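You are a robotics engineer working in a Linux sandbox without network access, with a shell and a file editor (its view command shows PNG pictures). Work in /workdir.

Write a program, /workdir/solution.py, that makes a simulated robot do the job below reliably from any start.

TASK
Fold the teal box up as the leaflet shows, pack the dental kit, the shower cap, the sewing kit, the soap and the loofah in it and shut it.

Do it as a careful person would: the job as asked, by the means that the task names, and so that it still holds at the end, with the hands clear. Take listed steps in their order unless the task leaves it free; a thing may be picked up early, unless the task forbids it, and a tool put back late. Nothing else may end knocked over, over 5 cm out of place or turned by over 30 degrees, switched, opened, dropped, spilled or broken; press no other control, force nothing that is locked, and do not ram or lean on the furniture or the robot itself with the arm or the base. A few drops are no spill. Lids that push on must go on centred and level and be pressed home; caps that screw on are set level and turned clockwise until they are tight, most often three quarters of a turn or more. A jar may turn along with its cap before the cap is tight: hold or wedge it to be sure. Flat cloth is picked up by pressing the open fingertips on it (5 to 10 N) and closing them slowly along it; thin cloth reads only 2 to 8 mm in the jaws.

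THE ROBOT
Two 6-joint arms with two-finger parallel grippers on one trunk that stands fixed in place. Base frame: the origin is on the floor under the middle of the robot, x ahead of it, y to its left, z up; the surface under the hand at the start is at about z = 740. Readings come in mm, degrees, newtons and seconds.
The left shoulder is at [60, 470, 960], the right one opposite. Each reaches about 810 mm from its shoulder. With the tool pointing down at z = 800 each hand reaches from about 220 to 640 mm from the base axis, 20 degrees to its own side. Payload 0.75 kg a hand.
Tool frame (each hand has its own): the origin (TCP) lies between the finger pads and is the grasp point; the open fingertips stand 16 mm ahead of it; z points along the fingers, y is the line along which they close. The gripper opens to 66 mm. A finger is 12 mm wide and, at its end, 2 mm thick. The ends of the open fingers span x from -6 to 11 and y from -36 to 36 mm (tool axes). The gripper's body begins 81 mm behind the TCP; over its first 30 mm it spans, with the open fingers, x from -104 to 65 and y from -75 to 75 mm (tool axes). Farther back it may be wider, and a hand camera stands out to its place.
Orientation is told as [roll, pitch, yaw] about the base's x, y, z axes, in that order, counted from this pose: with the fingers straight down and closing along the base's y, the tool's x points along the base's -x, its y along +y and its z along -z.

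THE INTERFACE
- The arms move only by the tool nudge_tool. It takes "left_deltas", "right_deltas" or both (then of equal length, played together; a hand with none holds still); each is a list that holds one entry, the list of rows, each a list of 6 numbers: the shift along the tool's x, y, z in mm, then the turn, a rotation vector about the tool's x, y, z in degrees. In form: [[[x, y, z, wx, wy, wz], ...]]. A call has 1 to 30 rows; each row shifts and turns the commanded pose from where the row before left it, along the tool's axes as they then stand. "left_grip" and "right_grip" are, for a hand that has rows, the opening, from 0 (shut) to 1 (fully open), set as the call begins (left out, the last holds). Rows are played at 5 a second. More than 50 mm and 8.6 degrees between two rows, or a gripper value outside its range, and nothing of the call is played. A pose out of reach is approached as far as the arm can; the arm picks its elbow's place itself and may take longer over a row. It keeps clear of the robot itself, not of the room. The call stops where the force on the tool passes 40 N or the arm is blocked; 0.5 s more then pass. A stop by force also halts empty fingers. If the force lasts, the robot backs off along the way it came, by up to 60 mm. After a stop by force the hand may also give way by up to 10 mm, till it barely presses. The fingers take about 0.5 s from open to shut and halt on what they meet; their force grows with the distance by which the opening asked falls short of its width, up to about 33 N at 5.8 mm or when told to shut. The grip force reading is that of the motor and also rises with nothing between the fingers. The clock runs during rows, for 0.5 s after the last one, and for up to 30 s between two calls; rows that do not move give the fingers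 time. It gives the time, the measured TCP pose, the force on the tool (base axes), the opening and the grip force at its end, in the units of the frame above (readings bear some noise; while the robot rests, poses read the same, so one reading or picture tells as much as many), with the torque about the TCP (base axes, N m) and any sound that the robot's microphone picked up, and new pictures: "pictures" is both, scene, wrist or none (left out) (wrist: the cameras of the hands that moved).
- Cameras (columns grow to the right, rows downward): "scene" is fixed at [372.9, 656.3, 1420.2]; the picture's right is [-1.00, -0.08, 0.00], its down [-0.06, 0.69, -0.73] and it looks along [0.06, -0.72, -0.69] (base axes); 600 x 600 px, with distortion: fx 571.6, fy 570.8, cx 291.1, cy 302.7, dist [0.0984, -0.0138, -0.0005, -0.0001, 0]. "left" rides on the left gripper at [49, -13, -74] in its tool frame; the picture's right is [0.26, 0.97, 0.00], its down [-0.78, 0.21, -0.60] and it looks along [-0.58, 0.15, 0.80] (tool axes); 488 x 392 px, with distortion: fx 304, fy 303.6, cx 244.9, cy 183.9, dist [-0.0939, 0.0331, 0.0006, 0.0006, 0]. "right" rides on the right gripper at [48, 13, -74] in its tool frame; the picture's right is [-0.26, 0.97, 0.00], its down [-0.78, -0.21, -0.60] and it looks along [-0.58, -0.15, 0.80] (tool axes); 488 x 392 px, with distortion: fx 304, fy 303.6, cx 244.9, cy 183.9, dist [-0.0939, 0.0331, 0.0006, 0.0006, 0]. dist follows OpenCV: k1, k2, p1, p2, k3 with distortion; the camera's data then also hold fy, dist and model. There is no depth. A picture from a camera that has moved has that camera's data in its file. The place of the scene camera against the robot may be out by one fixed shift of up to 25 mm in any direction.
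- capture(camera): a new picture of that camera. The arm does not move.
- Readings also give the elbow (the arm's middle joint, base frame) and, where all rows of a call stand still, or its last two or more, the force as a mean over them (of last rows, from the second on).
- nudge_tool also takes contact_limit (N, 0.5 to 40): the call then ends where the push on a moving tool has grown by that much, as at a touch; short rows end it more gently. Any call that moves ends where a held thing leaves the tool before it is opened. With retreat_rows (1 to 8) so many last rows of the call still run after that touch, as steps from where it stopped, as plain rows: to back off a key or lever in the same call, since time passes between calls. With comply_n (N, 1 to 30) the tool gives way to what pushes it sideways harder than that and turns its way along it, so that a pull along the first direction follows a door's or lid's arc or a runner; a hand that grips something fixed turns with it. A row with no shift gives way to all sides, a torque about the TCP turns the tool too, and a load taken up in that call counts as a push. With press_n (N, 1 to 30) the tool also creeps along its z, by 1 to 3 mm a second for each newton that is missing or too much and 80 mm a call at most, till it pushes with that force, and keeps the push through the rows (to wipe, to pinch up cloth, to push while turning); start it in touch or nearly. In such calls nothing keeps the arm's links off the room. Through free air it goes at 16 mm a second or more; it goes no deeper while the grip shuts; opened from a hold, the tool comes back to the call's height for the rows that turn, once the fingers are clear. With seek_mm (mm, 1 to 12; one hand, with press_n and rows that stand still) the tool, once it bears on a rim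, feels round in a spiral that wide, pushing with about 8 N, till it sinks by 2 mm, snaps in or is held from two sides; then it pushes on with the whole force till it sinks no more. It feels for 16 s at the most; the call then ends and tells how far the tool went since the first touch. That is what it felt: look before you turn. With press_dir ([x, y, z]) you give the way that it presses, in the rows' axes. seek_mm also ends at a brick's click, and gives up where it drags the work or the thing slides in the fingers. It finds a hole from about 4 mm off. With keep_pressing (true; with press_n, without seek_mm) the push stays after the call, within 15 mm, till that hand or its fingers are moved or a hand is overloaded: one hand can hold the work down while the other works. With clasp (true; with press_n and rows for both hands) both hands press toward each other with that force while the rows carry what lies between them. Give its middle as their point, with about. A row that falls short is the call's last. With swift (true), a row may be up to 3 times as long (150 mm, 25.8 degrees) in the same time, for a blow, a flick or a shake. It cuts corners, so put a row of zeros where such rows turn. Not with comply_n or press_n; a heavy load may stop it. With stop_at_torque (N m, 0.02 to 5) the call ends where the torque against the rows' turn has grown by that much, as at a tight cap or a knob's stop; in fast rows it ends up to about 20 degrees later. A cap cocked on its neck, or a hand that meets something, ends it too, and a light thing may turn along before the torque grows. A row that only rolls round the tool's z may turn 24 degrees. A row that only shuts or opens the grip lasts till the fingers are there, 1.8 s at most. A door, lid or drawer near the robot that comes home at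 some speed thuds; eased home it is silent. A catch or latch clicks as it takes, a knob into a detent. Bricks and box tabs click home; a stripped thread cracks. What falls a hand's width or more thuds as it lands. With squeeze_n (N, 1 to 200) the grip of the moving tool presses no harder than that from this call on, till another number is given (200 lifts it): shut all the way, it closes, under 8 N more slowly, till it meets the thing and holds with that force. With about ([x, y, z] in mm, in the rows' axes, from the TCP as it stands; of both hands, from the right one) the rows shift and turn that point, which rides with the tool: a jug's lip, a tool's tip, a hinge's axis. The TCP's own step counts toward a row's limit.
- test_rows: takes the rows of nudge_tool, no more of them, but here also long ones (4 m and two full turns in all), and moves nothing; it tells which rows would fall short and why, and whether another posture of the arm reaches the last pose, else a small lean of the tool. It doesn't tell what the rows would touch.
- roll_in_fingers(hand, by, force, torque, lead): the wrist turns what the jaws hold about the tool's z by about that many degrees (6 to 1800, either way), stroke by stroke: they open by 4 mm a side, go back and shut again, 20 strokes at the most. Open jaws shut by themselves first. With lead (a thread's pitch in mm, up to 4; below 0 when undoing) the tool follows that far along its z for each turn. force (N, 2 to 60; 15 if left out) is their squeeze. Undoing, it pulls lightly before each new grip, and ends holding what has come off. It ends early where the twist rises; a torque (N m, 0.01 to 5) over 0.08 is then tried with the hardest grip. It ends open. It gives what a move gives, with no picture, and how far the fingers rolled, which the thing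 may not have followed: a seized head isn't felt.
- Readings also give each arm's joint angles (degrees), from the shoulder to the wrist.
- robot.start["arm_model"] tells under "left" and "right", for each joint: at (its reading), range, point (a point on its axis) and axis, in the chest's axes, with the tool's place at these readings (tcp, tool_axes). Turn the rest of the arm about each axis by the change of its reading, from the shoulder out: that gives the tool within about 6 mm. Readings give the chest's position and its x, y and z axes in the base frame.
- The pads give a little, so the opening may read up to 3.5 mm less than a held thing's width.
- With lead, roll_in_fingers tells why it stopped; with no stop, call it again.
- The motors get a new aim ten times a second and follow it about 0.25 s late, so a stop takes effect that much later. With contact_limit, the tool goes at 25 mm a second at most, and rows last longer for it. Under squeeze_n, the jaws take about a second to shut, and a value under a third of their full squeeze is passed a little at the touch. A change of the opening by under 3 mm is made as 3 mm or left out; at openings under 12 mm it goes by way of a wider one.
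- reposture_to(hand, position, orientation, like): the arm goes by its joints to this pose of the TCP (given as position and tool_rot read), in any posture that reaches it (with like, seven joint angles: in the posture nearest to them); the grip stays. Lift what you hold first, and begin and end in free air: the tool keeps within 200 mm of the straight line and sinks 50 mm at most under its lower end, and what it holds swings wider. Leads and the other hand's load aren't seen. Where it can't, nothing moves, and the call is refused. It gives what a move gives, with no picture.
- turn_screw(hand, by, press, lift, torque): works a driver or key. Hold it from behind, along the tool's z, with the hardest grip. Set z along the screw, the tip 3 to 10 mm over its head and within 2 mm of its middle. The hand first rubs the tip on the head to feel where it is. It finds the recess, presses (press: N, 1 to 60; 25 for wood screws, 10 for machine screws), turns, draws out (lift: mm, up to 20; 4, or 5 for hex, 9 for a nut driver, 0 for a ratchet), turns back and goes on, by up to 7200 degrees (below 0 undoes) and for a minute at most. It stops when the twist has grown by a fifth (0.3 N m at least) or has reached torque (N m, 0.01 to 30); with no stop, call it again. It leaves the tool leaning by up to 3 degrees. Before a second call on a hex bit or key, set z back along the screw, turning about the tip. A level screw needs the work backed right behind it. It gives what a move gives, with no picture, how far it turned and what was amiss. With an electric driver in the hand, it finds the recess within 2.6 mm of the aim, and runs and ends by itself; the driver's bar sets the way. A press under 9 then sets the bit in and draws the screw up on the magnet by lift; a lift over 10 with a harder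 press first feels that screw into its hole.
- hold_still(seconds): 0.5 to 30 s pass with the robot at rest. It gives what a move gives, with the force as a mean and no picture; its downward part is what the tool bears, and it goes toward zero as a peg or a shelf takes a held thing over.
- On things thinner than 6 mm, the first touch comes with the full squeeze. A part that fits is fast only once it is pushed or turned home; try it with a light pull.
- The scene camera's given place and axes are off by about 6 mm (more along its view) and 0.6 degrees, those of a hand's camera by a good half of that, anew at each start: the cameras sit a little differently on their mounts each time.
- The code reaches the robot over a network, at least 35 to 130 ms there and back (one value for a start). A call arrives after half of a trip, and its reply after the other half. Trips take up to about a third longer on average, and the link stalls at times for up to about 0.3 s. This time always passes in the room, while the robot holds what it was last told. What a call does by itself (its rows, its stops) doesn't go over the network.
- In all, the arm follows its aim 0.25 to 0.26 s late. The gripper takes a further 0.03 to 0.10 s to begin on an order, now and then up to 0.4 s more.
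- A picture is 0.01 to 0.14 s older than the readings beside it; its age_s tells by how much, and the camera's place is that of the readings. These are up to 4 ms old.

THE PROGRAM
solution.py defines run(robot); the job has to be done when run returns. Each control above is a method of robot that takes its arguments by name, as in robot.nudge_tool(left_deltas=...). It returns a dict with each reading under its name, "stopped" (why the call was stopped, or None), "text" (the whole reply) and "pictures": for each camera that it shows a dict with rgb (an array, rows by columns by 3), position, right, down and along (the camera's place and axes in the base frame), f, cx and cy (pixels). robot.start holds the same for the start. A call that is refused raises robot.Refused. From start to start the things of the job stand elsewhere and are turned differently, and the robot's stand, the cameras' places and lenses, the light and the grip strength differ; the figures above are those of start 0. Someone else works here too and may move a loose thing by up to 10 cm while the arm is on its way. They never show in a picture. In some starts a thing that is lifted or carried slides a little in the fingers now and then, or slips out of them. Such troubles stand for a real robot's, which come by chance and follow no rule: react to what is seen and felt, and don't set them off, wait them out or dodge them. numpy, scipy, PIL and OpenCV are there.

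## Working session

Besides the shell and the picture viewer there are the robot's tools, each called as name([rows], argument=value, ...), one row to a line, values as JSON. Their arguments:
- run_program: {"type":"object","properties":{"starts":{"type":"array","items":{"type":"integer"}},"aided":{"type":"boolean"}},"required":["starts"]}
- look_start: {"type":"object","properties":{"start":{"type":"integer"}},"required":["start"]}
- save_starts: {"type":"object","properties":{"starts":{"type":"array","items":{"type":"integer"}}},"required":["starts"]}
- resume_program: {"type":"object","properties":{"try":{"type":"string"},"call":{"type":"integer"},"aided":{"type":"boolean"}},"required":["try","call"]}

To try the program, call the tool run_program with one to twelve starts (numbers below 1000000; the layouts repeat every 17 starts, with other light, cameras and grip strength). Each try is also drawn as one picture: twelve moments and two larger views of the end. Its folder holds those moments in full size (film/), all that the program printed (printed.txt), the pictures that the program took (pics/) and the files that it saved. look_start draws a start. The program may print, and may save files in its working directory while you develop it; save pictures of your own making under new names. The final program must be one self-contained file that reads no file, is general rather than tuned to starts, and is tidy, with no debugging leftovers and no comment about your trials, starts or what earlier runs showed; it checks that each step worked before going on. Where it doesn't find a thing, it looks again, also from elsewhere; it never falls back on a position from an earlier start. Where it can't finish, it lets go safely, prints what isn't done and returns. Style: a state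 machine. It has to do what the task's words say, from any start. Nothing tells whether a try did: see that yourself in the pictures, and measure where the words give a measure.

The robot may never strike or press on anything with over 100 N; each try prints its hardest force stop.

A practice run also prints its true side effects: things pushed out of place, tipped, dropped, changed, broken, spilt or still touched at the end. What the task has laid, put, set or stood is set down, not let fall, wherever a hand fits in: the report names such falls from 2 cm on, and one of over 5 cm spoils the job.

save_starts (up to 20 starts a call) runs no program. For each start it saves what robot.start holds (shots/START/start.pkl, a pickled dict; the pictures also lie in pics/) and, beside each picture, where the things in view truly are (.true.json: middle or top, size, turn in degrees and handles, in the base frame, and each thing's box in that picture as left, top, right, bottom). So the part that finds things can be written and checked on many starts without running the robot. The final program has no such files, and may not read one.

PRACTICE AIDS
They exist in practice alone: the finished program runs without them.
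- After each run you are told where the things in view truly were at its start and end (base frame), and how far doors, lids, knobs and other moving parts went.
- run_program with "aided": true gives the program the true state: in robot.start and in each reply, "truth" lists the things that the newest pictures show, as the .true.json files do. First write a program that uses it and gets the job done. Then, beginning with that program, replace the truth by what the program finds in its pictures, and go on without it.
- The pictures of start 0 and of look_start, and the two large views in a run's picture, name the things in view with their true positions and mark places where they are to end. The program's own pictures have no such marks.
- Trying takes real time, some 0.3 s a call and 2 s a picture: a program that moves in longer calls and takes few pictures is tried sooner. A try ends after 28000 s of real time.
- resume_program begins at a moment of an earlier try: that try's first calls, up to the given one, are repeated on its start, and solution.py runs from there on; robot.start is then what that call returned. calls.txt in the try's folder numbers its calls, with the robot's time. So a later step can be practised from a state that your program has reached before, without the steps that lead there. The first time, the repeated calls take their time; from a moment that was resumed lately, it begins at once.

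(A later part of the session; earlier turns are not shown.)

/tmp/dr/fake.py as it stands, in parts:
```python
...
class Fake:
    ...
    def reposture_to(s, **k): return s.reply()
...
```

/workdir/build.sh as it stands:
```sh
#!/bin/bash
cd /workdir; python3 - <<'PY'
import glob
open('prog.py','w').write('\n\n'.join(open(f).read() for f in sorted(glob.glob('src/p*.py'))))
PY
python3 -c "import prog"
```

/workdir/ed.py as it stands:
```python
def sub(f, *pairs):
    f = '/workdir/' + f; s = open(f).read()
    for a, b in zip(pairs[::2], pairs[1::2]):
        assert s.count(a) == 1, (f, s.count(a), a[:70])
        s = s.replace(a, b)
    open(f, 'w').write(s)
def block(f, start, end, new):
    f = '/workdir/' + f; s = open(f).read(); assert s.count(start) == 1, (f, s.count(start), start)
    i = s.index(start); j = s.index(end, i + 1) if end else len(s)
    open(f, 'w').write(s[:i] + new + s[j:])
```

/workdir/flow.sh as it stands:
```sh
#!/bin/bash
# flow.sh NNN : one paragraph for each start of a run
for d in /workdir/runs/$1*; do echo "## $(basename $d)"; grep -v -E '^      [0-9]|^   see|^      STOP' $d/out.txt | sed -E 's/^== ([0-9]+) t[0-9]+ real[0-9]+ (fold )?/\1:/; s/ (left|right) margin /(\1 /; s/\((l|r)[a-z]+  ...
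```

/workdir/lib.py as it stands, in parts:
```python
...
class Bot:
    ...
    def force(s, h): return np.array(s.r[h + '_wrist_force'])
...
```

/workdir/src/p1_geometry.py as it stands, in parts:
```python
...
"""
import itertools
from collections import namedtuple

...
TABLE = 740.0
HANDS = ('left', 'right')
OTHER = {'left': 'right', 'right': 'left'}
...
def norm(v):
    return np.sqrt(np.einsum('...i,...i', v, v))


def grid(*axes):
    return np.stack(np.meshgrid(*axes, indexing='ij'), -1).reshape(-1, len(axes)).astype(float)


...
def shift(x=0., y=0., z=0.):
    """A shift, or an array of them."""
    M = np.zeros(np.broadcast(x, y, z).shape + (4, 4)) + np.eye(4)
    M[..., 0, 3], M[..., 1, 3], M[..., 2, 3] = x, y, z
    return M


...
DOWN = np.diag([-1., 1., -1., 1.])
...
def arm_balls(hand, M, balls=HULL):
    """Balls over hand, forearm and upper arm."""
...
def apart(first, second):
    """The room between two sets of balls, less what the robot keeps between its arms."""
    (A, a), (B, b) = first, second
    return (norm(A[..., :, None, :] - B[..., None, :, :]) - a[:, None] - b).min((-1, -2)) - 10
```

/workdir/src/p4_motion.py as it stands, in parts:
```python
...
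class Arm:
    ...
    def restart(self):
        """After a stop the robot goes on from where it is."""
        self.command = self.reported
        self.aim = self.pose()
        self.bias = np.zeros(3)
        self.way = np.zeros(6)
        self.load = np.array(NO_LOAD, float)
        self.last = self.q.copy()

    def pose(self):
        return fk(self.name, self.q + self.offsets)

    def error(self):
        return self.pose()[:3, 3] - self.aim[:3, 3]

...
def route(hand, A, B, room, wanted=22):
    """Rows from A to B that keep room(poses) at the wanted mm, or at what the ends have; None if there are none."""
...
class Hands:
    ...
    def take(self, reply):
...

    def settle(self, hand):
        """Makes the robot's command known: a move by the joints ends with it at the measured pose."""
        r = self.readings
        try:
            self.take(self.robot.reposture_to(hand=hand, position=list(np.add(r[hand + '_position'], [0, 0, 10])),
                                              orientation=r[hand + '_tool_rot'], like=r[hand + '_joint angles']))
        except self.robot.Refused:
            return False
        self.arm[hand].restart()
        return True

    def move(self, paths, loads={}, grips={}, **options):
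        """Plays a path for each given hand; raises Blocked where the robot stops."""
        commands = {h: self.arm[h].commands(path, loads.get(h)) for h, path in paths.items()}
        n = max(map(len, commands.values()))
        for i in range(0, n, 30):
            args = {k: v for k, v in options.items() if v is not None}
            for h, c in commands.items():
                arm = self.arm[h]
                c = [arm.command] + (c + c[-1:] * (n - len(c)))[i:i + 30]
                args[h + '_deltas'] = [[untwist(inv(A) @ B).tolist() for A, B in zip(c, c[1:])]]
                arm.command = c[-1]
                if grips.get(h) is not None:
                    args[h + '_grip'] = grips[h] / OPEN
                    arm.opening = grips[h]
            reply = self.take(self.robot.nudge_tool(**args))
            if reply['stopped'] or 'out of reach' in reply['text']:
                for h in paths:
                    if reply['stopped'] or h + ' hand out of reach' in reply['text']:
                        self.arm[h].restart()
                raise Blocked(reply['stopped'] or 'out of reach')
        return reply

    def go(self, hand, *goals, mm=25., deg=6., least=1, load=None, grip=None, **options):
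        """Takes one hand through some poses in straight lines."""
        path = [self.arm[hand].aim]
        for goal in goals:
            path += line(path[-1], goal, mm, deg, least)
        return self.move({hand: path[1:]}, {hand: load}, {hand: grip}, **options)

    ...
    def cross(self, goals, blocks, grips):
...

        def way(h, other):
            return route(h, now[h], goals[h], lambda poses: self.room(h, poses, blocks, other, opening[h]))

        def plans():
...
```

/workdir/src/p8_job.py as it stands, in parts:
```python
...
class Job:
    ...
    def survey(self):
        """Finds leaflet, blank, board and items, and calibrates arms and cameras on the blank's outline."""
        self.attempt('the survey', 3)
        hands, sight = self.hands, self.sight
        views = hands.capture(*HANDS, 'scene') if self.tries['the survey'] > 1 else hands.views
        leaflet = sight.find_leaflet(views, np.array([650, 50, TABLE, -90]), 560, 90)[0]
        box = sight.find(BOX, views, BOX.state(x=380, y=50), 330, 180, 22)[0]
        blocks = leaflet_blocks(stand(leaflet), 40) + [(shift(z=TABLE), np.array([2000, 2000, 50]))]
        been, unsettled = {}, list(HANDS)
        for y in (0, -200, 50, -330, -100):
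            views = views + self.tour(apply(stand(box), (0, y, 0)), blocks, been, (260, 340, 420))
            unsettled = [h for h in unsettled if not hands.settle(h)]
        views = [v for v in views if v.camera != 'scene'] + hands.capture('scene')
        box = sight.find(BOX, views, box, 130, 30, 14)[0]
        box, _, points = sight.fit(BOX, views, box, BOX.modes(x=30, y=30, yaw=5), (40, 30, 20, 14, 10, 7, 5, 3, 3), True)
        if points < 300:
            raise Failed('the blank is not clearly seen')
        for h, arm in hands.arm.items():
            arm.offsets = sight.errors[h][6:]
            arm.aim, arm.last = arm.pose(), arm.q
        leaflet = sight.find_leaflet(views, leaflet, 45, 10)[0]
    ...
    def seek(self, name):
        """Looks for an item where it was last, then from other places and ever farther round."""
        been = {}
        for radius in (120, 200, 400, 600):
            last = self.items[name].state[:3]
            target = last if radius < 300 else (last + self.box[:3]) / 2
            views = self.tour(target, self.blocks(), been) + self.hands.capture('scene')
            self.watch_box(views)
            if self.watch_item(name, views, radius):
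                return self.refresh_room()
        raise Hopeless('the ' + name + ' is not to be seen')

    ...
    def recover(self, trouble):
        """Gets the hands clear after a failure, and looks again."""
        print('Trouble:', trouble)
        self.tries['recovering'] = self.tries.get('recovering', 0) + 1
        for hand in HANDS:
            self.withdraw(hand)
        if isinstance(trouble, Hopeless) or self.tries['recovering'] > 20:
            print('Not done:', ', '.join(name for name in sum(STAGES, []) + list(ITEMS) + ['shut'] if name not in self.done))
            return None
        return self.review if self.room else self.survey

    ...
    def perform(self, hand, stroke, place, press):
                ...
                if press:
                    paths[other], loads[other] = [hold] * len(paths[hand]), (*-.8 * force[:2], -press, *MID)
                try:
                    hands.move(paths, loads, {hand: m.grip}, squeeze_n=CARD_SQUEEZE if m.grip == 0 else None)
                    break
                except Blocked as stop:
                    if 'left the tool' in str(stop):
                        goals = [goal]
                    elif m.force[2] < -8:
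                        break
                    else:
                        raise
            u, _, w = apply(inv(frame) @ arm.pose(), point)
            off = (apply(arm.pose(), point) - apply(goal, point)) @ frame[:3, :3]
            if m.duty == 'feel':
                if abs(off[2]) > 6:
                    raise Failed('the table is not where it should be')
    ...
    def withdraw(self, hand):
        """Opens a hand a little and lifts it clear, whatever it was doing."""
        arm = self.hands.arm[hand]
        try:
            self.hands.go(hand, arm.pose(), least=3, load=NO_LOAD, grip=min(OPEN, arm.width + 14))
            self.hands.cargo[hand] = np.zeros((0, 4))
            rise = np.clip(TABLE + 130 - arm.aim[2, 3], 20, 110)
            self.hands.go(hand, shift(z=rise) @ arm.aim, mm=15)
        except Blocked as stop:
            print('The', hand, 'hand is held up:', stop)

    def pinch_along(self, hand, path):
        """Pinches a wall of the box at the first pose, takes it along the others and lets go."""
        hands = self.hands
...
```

```bash
cd /workdir && python3 - <<'E'
from ed import *
sub('src/p4_motion.py',
'''        self.command = self.reported
        self.aim = self.pose()
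''','''        self.command, self.sure = self.reported, False
        self.aim = self.pose()
''')
block('src/p4_motion.py','    def settle(self, hand):','    def move(self, paths','''    def settle(self, hand):
        """Rows are relative, and stops change the robot's command; in free air a move by the joints sets it anew."""
        arm = self.arm[hand]
        if arm.sure and norm(arm.error()) < 5:
            return
        turn = Rotation.from_matrix((arm.command @ DOWN)[:3, :3]).as_euler('xyz', degrees=True)
        with contextlib.suppress(self.robot.Refused):
            self.take(self.robot.reposture_to(hand=hand, position=arm.command[:3, 3].tolist(), orientation=turn.tolist(),
                                              like=self.readings[hand + '_joint angles']))
            arm.sure = True

''')
sub('src/p4_motion.py',
'''        def way(h, other):
            return route(''','''        def way(h, other):
            if other is None or apart(arm_balls(h, goals[h]), arm_balls(OTHER[h], other)) > 8:
                return route(''',
'''grips)
                return True
''','''grips)
                    for h in paths:
                        self.settle(h)
                return True
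''')
sub('src/p1_geometry.py','import itertools\n','import contextlib\nimport itertools\n')
sub('src/p8_job.py',
"        been, unsettled = {}, list(HANDS)\n","        been = {}\n",
"            unsettled = [h for h in unsettled if not hands.settle(h)]\n","",
"                    elif m.force[2] < -8:","                    elif m.force[2] < -8 or m.duty in ('edge', 'stay low', 'rise'):",
'''        for hand in HANDS:
            self.withdraw(hand)
''','''        for hand in sorted(HANDS, key=lambda h: -self.hands.arm[h].pose()[2, 3]):
            self.withdraw(hand)
''',
'''            rise = np.clip(TABLE + 130 - arm.aim[2, 3], 20, 110)
            self.hands.go(hand, shift(z=rise) @ arm.aim, mm=15)
''','''            rise = np.clip(TABLE + 130 - arm.aim[2, 3], 20, 110)
            ways = grid((0, -.4, .4), (0, -.4, .4), (1, .6))[:, None] * np.linspace(0, rise, 6)[1:, None]
            paths = shift(*np.moveaxis(ways, -1, 0)) @ arm.aim
            room = self.hands.room(hand, paths, [], self.hands.arm[OTHER[hand]].pose(), 0).min(1)
            self.hands.go(hand, paths[np.argmax(np.minimum(room, 4)), -1], mm=15)
            self.hands.settle(hand)
''')
E
./build.sh; cat fake.py | head -60; echo '{"troubles": 2, "folds": 2, "real": 1500}' > cfg.json
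```

```text
"""Kinematic stand-in for the robot: no pictures after the start."""
import prog, pickle, numpy as np
from prog import *
class Fake:
    class Refused(Exception): pass
    def __init__(s, n):
        s.start = pickle.load(open(f'/workdir/shots/{n % 17}/start.pkl', 'rb')); s.t = 0; s.calls = 0
        s.cmd = {h: Arm(h, s.start).reported for h in HANDS}; s.w = {h: 66. for h in HANDS}; s.trace = []
    def reply(s):
        s.calls += 1; r = dict(s.start, pictures={}, text='', stopped=None, time=s.t)
        for h, M in s.cmd.items():
            r[h + '_position'] = M[:3, 3].tolist(); r[h + '_tool_rot'] = Rotation.from_matrix((M @ DOWN)[:3, :3]).as_euler('xyz', degrees=True).tolist(); r[h + '_gripper_width'] = s.w[h]
        return r
    def capture(s, camera): return s.reply()
    def reposture_to(s, **k): return s.reply()
    def nudge_tool(s, **k):
        for h in HANDS:
            for row in k.get(h + '_deltas', [[]])[0]:
                assert norm(np.array(row[:3])) <= 50 and norm(np.array(row[3:])) <= 8.6
                s.cmd[h] = s.cmd[h] @ twist(np.array(row)); n = len(k[h + '_deltas'][0])
            if h + '_grip' in k: s.w[h] = 66 * k[h + '_grip']
        s.t += .2 * n + .6
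        return s.reply()
if __name__ == '__main__':
    import time
    for n in range(17):
        r = Fake(n); t = time.time()
        try: prog.run(r)
        except Failed as e: print(e)
        print(n, 'sim %.0f calls %d cpu %.1f' % (r.t, r.calls, time.time() - t))
```

run_program(starts=[7,4,0,2], aided=true)

```text
start 7: the program ran to its end; ended at 788 s after 473 calls; force stops 1, the hardest at 40 N; side effects: none; picture: runs/063_start7/film.png
truly, at the start (base frame, mm): teal box middle [379.0, 50.0, 741.0], turned 11.0 degrees; dental kit middle [334.0, -379.0, 758.0], turned 101.0 degrees; teal box inside top [379.0, 52.0, 743.0], turned 11.0 degrees; shower cap middle [424.0, -411.0, 758.0], turned 101.0 degrees; sewing kit middle [406.0, -317.0, 756.0], turned 101.0 degrees; soap middle [510.0, -395.0, 757.0], turned 101.0 degrees; loofah middle [492.0, -300.0, 759.0], turned 101.0 degrees; teal box left front ear middle [277.0, -85.0, 741.0], turned to -0.0 degrees (shut 90.0, open 0.0); teal box left side middle [255.0, 25.0, 741.0], turned to 0.0 degrees (shut 90.0, open 0.0); teal box front wall middle [402.0, -60.0, 741.0], turned to -0.0 degrees (shut 90.0, open 0.0); teal box wall top middle [407.0, -88.0, 741.0], turned to -0.0 degrees (shut 90.0, open 0.0); teal box inner wall middle [413.0, -116.0, 741.0], turned to -0.0 degrees (shut 90.0, open 0.0); teal box left back ear middle [233.0, 135.0, 741.0], turned to 0.0 degrees (shut 90.0, open 0.0); teal box back wall middle [357.0, 160.0, 741.0], turned to -0.0 degrees (shut 90.0, open 0.0); teal box right front ear middle [526.0, -35.0, 741.0], turned to -0.0 degrees (shut 90.0, open 0.0); teal box right side middle [504.0, 75.0, 741.0], turned to 0.0 degrees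 (shut 90.0, open 0.0)
truly, at the end (base frame, mm): teal box middle [392.0, 52.0, 741.0], turned -19.0 degrees; dental kit middle [334.0, -379.0, 758.0], turned 101.0 degrees; teal box inside top [393.0, 53.0, 743.0], turned -19.0 degrees; shower cap middle [424.0, -411.0, 758.0], turned 101.0 degrees; sewing kit middle [406.0, -317.0, 756.0], turned 101.0 degrees; soap middle [510.0, -395.0, 757.0], turned 101.0 degrees; loofah middle [525.0, -331.0, 759.0], turned 108.0 degrees; teal box lid flap middle [490.0, 328.0, 852.0], turned to -1.9 degrees (shut 90.0, open 0.0); teal box left lid wing middle [369.0, 269.0, 819.0], turned to 97.1 degrees (shut 90.0, open 0.0); sundries board middle [425.0, -362.0, 744.0], turned 101.0 degrees; teal box lid middle [460.0, 245.0, 801.0], turned to 10.1 degrees (shut 90.0, open 0.0); teal box wall top middle [365.0, -27.0, 792.0], turned to 90.7 degrees (shut 90.0, open 0.0); teal box front wall middle [364.0, -30.0, 767.0], turned to 89.5 degrees (shut 90.0, open 0.0); teal box inner wall middle [366.0, -24.0, 767.0], turned to 88.5 degrees (shut 90.0, open 0.0); teal box right lid wing middle [549.0, 206.0, 820.0], turned to 92.3 degrees (shut 90.0, open 0.0); teal box left back ear middle [352.0, 155.0, 766.0], turned to 88.6 degrees (shut 90.0, open 0.0)
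truly, parts that move: teal box left front ear turns from 90 (shut) to 0 (open) degrees: -0 at the start, -74.8 to 157.7 on the way, 89.6 at the end; teal box left side turns from 90 (shut) to 0 (open) degrees: 0 at the start, 0 to 159.9 on the way, 91.4 at the end; teal box front wall turns from 90 (shut) to 0 (open) degrees: -0 at the start, -1.3 to 90.5 on the way, 89.5 at the end; teal box wall top turns from 90 (shut) to 0 (open) degrees: -0 at the start, -0 to 109 on the way, 90.7 at the end; teal box inner wall turns from 90 (shut) to 0 (open) degrees: -0 at the start, -0 to 109.3 on the way, 88.5 at the end; teal box left back ear turns from 90 (shut) to 0 (open) degrees: 0 at the start, -74.8 to 158.8 on the way, 88.6 at the end; teal box back wall turns from 90 (shut) to 0 (open) degrees: -0 at the start, -1.6 to 61.8 on the way, 20.5 at the end; teal box right front ear turns from 90 (shut) to 0 (open) degrees: -0 at the start, -76.4 to 158.2 on the way, 89.6 at the end

start 4: the program ran to its end; ended at 520 s after 344 calls; force stops 0; side effects: none; picture: runs/063_start4/film.png
truly, at the start (base frame, mm): teal box middle [421.0, 94.0, 741.0], turned 26.0 degrees; dental kit middle [503.0, -210.0, 758.0], turned -2.0 degrees; teal box inside top [420.0, 96.0, 743.0], turned 26.0 degrees; shower cap middle [453.0, -291.0, 758.0], turned -2.0 degrees; sewing kit middle [549.0, -293.0, 756.0], turned -2.0 degrees; soap middle [451.0, -379.0, 757.0], turned -2.0 degrees; loofah middle [547.0, -381.0, 759.0], turned -2.0 degrees; sundries board middle [501.0, -302.0, 744.0], turned -2.0 degrees; teal box left side middle [307.0, 37.0, 741.0], turned to 0.0 degrees (shut 90.0, open 0.0); teal box left front ear middle [357.0, -63.0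, 741.0], turned to -0.0 degrees (shut 90.0, open 0.0); teal box front wall middle [471.0, -6.0, 741.0], turned to -0.0 degrees (shut 90.0, open 0.0); teal box wall top middle [484.0, -32.0, 741.0], turned to -0.0 degrees (shut 90.0, open 0.0); teal box left back ear middle [257.0, 138.0, 741.0], turned to 0.0 degrees (shut 90.0, open 0.0); teal box inner wall middle [496.0, -58.0, 741.0], turned to -0.0 degrees (shut 90.0, open 0.0); teal box back wall middle [371.0, 195.0, 741.0], turned to -0.0 degrees (shut 90.0, open 0.0); teal box right side middle [535.0, 151.0, 741.0], turned to 0.0 degrees (shut 90.0, open 0.0)
truly, at the end (base frame, mm): teal box middle [346.0, 60.0, 741.0], turned -12.0 degrees; dental kit middle [503.0, -210.0, 758.0], turned -2.0 degrees; teal box inside top [347.0, 62.0, 743.0], turned -12.0 degrees; shower cap middle [453.0, -291.0, 758.0], turned -2.0 degrees; sewing kit middle [549.0, -293.0, 756.0], turned -2.0 degrees; soap middle [451.0, -379.0, 757.0], turned -2.0 degrees; loofah middle [547.0, -381.0, 759.0], turned -2.0 degrees; teal box left side middle [247.0, 81.0, 767.0], turned to 90.1 degrees (shut 90.0, open 0.0); teal box left back ear middle [292.0, 157.0, 767.0], turned to 90.4 degrees (shut 90.0, open 0.0); teal box left front ear middle [259.0, -6.0, 767.0], turned to 89.6 degrees (shut 90.0, open 0.0); teal box wall top middle [329.0, -21.0, 793.0], turned to 89.6 degrees (shut 90.0, open 0.0); teal box inner wall middle [330.0, -18.0, 767.0], turned to 89.6 degrees (shut 90.0, open 0.0); teal box front wall middle [328.0, -25.0, 767.0], turned to 89.4 degrees (shut 90.0, open 0.0); teal box back wall middle [369.0, 170.0, 744.0], turned to 4.5 degrees (shut 90.0, open 0.0); teal box left lid wing middle [277.0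, 300.0, 762.0], turned to 0.1 degrees (shut 90.0, open 0.0); teal box right back ear middle [435.0, 127.0, 767.0], turned to 90.4 degrees (shut 90.0, open 0.0)
truly, parts that move: teal box left side turns from 90 (shut) to 0 (open) degrees: 0 at the start, 0 to 159.6 on the way, 90.1 at the end; teal box left front ear turns from 90 (shut) to 0 (open) degrees: -0 at the start, -73.9 to 155.1 on the way, 89.6 at the end; teal box front wall turns from 90 (shut) to 0 (open) degrees: -0 at the start, -0.4 to 90.5 on the way, 89.4 at the end; teal box wall top turns from 90 (shut) to 0 (open) degrees: -0 at the start, -0.2 to 98.6 on the way, 89.6 at the end; teal box left back ear turns from 90 (shut) to 0 (open) degrees: 0 at the start, -73.9 to 162.1 on the way, 90.4 at the end; teal box inner wall turns from 90 (shut) to 0 (open) degrees: -0 at the start, -0 to 110 on the way, 89.6 at the end; teal box back wall turns from 90 (shut) to 0 (open) degrees: -0 at the start, -1.5 to 4.6 on the way, 4.5 at the end; teal box right side turns from 90 (shut) to 0 (open) degrees: 0 at the start, 0 to 160.7 on the way, 90 at the end

start 0: the program ran to its end; ended at 311 s after 178 calls; force stops 4, the hardest at 46 N; side effects: none; picture: runs/063_start0/film.png
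truly, at the start (base frame, mm): teal box middle [330.0, 3.0, 741.0], turned -4.0 degrees; dental kit middle [268.0, -315.0, 758.0], turned 85.0 degrees; teal box inside top [330.0, 5.0, 743.0], turned -4.0 degrees; shower cap middle [346.0, -369.0, 758.0], turned 85.0 degrees; sewing kit middle [353.0, -274.0, 756.0], turned 85.0 degrees; soap middle [433.0, -376.0, 757.0], turned 85.0 degrees; loofah middle [441.0, -281.0, 759.0], turned 85.0 degrees; sundries board middle [359.0, -322.0, 744.0], turned 85.0 degrees; teal box left side middle [203.0, 12.0, 741.0], turned to 0.0 degrees (shut 90.0, open 0.0); teal box front wall middle [322.0, -109.0, 741.0], turned to -0.0 degrees (shut 90.0, open 0.0); teal box left front ear middle [195.0, -100.0, 741.0], turned to -0.0 degrees (shut 90.0, open 0.0); teal box wall top middle [320.0, -138.0, 741.0], turned to -0.0 degrees (shut 90.0, open 0.0); teal box back wall middle [338.0, 115.0, 741.0], turned to -0.0 degrees (shut 90.0, open 0.0); teal box inner wall middle [318.0, -166.0, 741.0], turned to -0.0 degrees (shut 90.0, open 0.0); teal box left back ear middle [212.0, 123.0, 741.0], turned to 0.0 degrees (shut 90.0, open 0.0); teal box right side middle [457.0, -6.0, 741.0], turned to 0.0 degrees (shut 90.0, open 0.0)
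truly, at the end (base frame, mm): teal box middle [401.0, 178.0, 742.0], turned -30.0 degrees; dental kit middle [268.0, -315.0, 758.0], turned 85.0 degrees; teal box inside top [402.0, 179.0, 743.0], turned -30.0 degrees; soap middle [433.0, -376.0, 757.0], turned 85.0 degrees; loofah middle [441.0, -281.0, 759.0], turned 85.0 degrees; teal box left front ear middle [244.0, 145.0, 766.0], turned to -35.3 degrees (shut 90.0, open 0.0); teal box left side middle [312.0, 229.0, 767.0], turned to 87.1 degrees (shut 90.0, open 0.0); teal box front wall middle [345.0, 81.0, 742.0], turned to 0.0 degrees (shut 90.0, open 0.0); teal box wall top middle [331.0, 56.0, 742.0], turned to 0.0 degrees (shut 90.0, open 0.0); teal box left back ear middle [351.0, 330.0, 766.0], turned to -35.2 degrees (shut 90.0, open 0.0); teal box inner wall middle [317.0, 31.0, 742.0], turned to -0.0 degrees (shut 90.0, open 0.0); teal box right side middle [490.0, 127.0, 767.0], turned to 88.9 degrees (shut 90.0, open 0.0); teal box right front ear middle [452.0, 26.0, 767.0], turned to -38.3 degrees (shut 90.0, open 0.0); teal box back wall middle [457.0, 275.0, 742.0], turned to -0.0 degrees (shut 90.0, open 0.0); teal box right back ear middle [558.0, 210.0, 767.0], turned to -38.3 degrees (shut 90.0, open 0.0); teal box left lid wing middle [411.0, 429.0, 742.0], turned to 0.0 degrees (shut 90.0, open 0.0)
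truly, parts that move: teal box left side turns from 90 (shut) to 0 (open) degrees: 0 at the start, 0 to 160.2 on the way, 87.1 at the end; teal box front wall turns from 90 (shut) to 0 (open) degrees: -0 at the start, -0 to -0 on the way, 0 at the end; teal box left front ear turns from 90 (shut) to 0 (open) degrees: -0 at the start, -35.3 to -0 on the way, -35.3 at the end; teal box wall top turns from 90 (shut) to 0 (open) degrees: -0 at the start, -0 to -0 on the way, 0 at the end; teal box back wall turns from 90 (shut) to 0 (open) degrees: -0 at the start, -0 to 0.1 on the way, -0 at the end; teal box inner wall turns from 90 (shut) to 0 (open) degrees: -0 at the start, -0 to -0 on the way, -0 at the end; teal box left back ear turns from 90 (shut) to 0 (open) degrees: 0 at the start, -74.6 to 0 on the way, -35.2 at the end; teal box right side turns from 90 (shut) to 0 (open) degrees: 0 at the start, 0 to 160.3 on the way, 88.9 at the end

start 2: the program ran to its end; ended at 580 s after 354 calls; force stops 1, the hardest at 41 N; side effects: sundries board was pushed out of place; picture: runs/063_start2/film.png
truly, at the start (base frame, mm): teal box middle [274.0, 194.0, 741.0], turned 43.0 degrees; dental kit middle [569.0, 12.0, 758.0], turned -25.0 degrees; teal box inside top [273.0, 196.0, 743.0], turned 43.0 degrees; shower cap middle [490.0, -42.0, 758.0], turned -25.0 degrees; sewing kit middle [577.0, -82.0, 756.0], turned -25.0 degrees; soap middle [453.0, -122.0, 757.0], turned -25.0 degrees; loofah middle [540.0, -162.0, 759.0], turned -25.0 degrees; teal box front wall middle [350.0, 112.0, 741.0], turned to -0.0 degrees (shut 90.0, open 0.0); teal box wall top middle [370.0, 91.0, 741.0], turned to -0.0 degrees (shut 90.0,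 open 0.0); teal box left front ear middle [257.0, 26.0, 741.0], turned to -0.0 degrees (shut 90.0, open 0.0); teal box inner wall middle [389.0, 70.0, 741.0], turned to -0.0 degrees (shut 90.0, open 0.0); teal box right front ear middle [444.0, 198.0, 741.0], turned to -0.0 degrees (shut 90.0, open 0.0); teal box left side middle [181.0, 108.0, 741.0], turned to 0.0 degrees (shut 90.0, open 0.0); sundries board middle [530.0, -71.0, 744.0], turned -25.0 degrees; teal box right side middle [368.0, 281.0, 741.0], turned to 0.0 degrees (shut 90.0, open 0.0); teal box back wall middle [198.0, 277.0, 741.0], turned to -0.0 degrees (shut 90.0, open 0.0)
truly, at the end (base frame, mm): teal box middle [366.0, 69.0, 742.0], turned 19.0 degrees; dental kit middle [639.0, -68.0, 758.0], turned -24.0 degrees; teal box inside top [365.0, 70.0, 743.0], turned 19.0 degrees; shower cap middle [562.0, -124.0, 758.0], turned -24.0 degrees; sewing kit middle [650.0, -163.0, 756.0], turned -24.0 degrees; soap middle [526.0, -204.0, 757.0], turned -24.0 degrees; loofah middle [613.0, -243.0, 759.0], turned -24.0 degrees; teal box right side middle [463.0, 102.0, 767.0], turned to 87.0 degrees (shut 90.0, open 0.0); teal box right front ear middle [462.0, 13.0, 768.0], turned to 88.9 degrees (shut 90.0, open 0.0); teal box left side middle [270.0, 36.0, 767.0], turned to 89.9 degrees (shut 90.0, open 0.0); teal box left front ear middle [324.0, -33.0, 767.0], turned to 89.6 degrees (shut 90.0, open 0.0); teal box right back ear middle [409.0, 172.0, 769.0], turned to 89.0 degrees (shut 90.0, open 0.0); teal box inner wall middle [403.0, -41.0, 806.0], turned to 61.1 degrees (shut 90.0, open 0.0); teal box left back ear middle [270.0, 124.0, 767.0], turned to 90.0 degrees (shut 90.0, open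 0.0); teal box wall top middle [406.0, -49.0, 780.0], turned to 8.6 degrees (shut 90.0, open 0.0); teal box front wall middle [400.0, -30.0, 760.0], turned to 45.0 degrees (shut 90.0, open 0.0)
truly, parts that move: teal box front wall turns from 90 (shut) to 0 (open) degrees: -0 at the start, -1.8 to 90.5 on the way, 45 at the end; teal box wall top turns from 90 (shut) to 0 (open) degrees: -0 at the start, -0.2 to 21.2 on the way, 8.6 at the end; teal box left front ear turns from 90 (shut) to 0 (open) degrees: -0 at the start, -76.4 to 158.1 on the way, 89.6 at the end; teal box inner wall turns from 90 (shut) to 0 (open) degrees: -0 at the start, -0 to 111.1 on the way, 61.1 at the end; teal box right front ear turns from 90 (shut) to 0 (open) degrees: -0 at the start, -73.5 to 160.4 on the way, 88.9 at the end; teal box left side turns from 90 (shut) to 0 (open) degrees: 0 at the start, 0 to 160.4 on the way, 89.9 at the end; teal box right side turns from 90 (shut) to 0 (open) degrees: 0 at the start, 0 to 160 on the way, 87 at the end; teal box back wall turns from 90 (shut) to 0 (open) degrees: -0 at the start, -0.5 to 1 on the way, -0.4 at the end
```

```bash
cd /workdir; ./flow.sh 063; cat dream.txt
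```

```text
## 063_start0
0:survey 26:right(r18) 60:mv 74:left(l15) 110:left(l13) 145:left(l13) == end 178 t311 real413 ['left', 'right'] 
## 063_start2
0:survey 21:right(l28) 52:mv 52:make_room 67:mv 79:left(r28) 109:rfe(l28) 133:lfe(r28) 158:mv 170:rbe(l28) 194:lbe(l21) 219:mv 231:front(r28) 262:inner(r28) inner: the card is not between the jaws 294:inner(r28) inner: the card is not between the jaws 324:inner(r28) inner: the card is not between the jaws == end 354 t580 real865 ['front', 'left', 'lbe', 'lfe', 'right', 'rbe', 'rfe'] 
## 063_start4
0:survey 22:right(l28) 53:left(r27) 83:lfe(r28) 107:rbe(l28) 130:mv 142:rfe(r28) 166:lbe(l26) 191:front(r28) 225:inner(r28) 257:tabs(l28) 275:back(l28) 301:back(l28) 323:back(l28) == end 344 t520 real713 ['front', 'inner', 'left', 'lbe', 'lfe', 'right', 'rbe', 'rfe', 'tabs'] 
## 063_start7
0:survey 23:right(l26) 54:mv 66:left(r28) 97:rfe(l28) 121:lfe(r28) 145:mv 157:rbe(l28) 180:lbe(l28) 203:front(r28) 234:inner(r28) 263:tabs(l28) 280:back(l20) 307:mv 319:rwing(l28) 348:lwing(r28) 378:flap(l26) 385:flap(l12) 390:mv 402:mv Trouble: the box has moved 409:review 413:mv 425:flap(l28) flap: stopped in row 3 (left hand): F 40 N 453:mv 465:pack Trouble: no way to pack the dental kit GAVE UP == end 473 t788 real1138 ['back', 'flap', 'front', 'inner', 'left', 'lbe', 'lfe', 'lwing', 'right', 'rbe', 'rfe', 'rwing', 'tabs'] 
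1 drag:l0 ->[292 20 -27  0] r:R28 ->[404 196 13  0] l:L18 rfe:L25 lfe:L28 rbe:L28 lbe:L28 ->[356 52 -7  0] f:R28 i:R28 t:R28 b:L28 ->[500 -28 43 47] rw:L28 lw:R22 f:L23 ->[324 100 -17  0] de~ de sh se so lo s:L28 | DONE sim 740 calls 388 pics 159 cpu 123 low 17
3 r:L28 ->[372 180 72  0] l:R23 ->[372 180 72  0] board[ 58 -105] push:r15 left1 rfe:L20 ->[404 52 42  0] lfe:R28 rbe:L28 lbe:R22 ->[356 36 22  0] f:R28 i:R28 t:R28 ->[340  4  2  0] b:L28 ->[ 484 -108  22  47] rw:L28 lw:R28 f:L28 TROUBLE(no place for the fold shut) | FAIL sim 532 calls 301 pics 119 cpu 141 low 20
4 r:L28 l:R27 lfe:R28 rbe:L28 ->[372 100 146  0] rfe:L28 lbe:R25 f:L28 i:L28 t:L28 ->[452 36 36  0] b:L20 ->[548 -44 46 47] rw:L28 lw:R28 f:L23 ->[324 36 -14  0] de~ de sh se so lo s:L28 | DONE sim 708 calls 374 pics 156 cpu 113 low 20
5 r:L28 ->[356 212 83  0] l:R16 ->[356 212 83  0] board[ 63 -102] push:r30 left1 TROUBLE(no place for the fold right_front_ear) | FAIL sim 110 calls 66 pics 23 cpu 49 low 15
6 r:L28 ->[290 231 44  0] board[ 73 -95] push:r30 left1 ->[388 164 24  0] l:R28 rfe:L28 lfe:R15 rbe:L28 ->[372 84 -6  0] lbe:L28 f:R21 i:R27 t:L28 b:L28 ->[500 -44 44 47] rw:L28 lw:R18 f:L28 ->[404 196 24  0] board[-73 94] push:r30 left1 de~ de sh~ sh se so~ so lo~ lo s:L28 | DONE sim 822 calls 432 pics 176 cpu 108 low 15
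8 r:L28 ->[372 196 88  0] l:R28 ->[372 244 38  0] rfe:L22 rbe:L27 ->[372 244 38  0] board[ 55 -106] push:r30 left1 ->[372 84  8  0] lfe:R28 lbe:L18 f:R28 i:R28 t:L28 b:L28 ->[548 -60 48 47] rw:L28 lw:R28 f:L23 ->[404 180 28  0] board[-55 106] push:r15 left1 TROUBLE(no way to pack the dental kit) | FAIL sim 582 calls 319 pics 126 cpu 130 low 13
9 r:L17 ->[312 274 55  0] board[ 21 -118] push:l30 left1 ->[404 180 85  0] l:R28 rfe:L28 lfe:L19 rbe:L17 ->[340 116 155  0] lbe:R20 f:L26 i:L28 t:L28 ->[484 84 35  0] b:L19 ->[532 -12 45 47] rw:L28 lw:R28 f:L28 TROUBLE(no place for the fold shut) | FAIL sim 551 calls 300 pics 114 cpu 133 low 1
10 r:L19 ->[388 244 148  0] l:L28 rfe:L28 lfe:L28 lbe:L15 ->[420 180 138  0] rbe:L28 f:L23 i:L28 t:L28 ->[388 116 18  0] b:L28 ->[532 20 48 47] rw:L28 lw:R28 f:L28 ->[420 180 28  0] TROUBLE(no way to pack the dental kit) | FAIL sim 543 calls 292 pics 118 cpu 124 low 16
11 r:L27 ->[388 180 89  0] l:R28 rfe:L26 lfe:L21 rbe:L26 ->[388 180 89  0] board[ 61 -103] push:r30 left1 ->[388  4 149  0] lbe:R28 f:L28 i:L28 t:L28 ->[452  4 29  0] b:L19 ->[ 516 -140  29  47] rw:L28 lw:R28 f:L28 ->[436 212 29  0] board[-61 103] push:r30 left1 de~ de sh~ sh se~ se so lo s:L28 | DONE sim 825 calls 429 pics 177 cpu 135 low 19
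15 r:L27 l:R12 lfe:R28 rbe:L28 ->[340 20 -23  0] rfe:R28 lbe:L28 f:R28 i:R28 t:R28 b:L28 ->[ 516 -124  27  47] rw:L28 lw:R28 f:L28 ->[356  4 -53  0] de sh se so lo s:L28 | DONE sim 663 calls 357 pics 147 cpu 90 low 12
16 r:L28 ->[388 196 90  0] l:R25 rfe:L20 lfe:L20 rbe:L20 ->[404 228 50  0] lbe:L23 ->[404 228 50  0] board[ 81 -89] push:r30 left0 ->[356 68 10  0] f:R28 i:R28 t:R28 b:L21 ->[ 532 -124  30  47] rw:L28 lw:R28 f:L28 ->[356 116 10  0] board[-81 88] push:r52 left0 TROUBLE(no way to pack the dental kit) | FAIL sim 562 calls 314 pics 126 cpu 114 low 18
```

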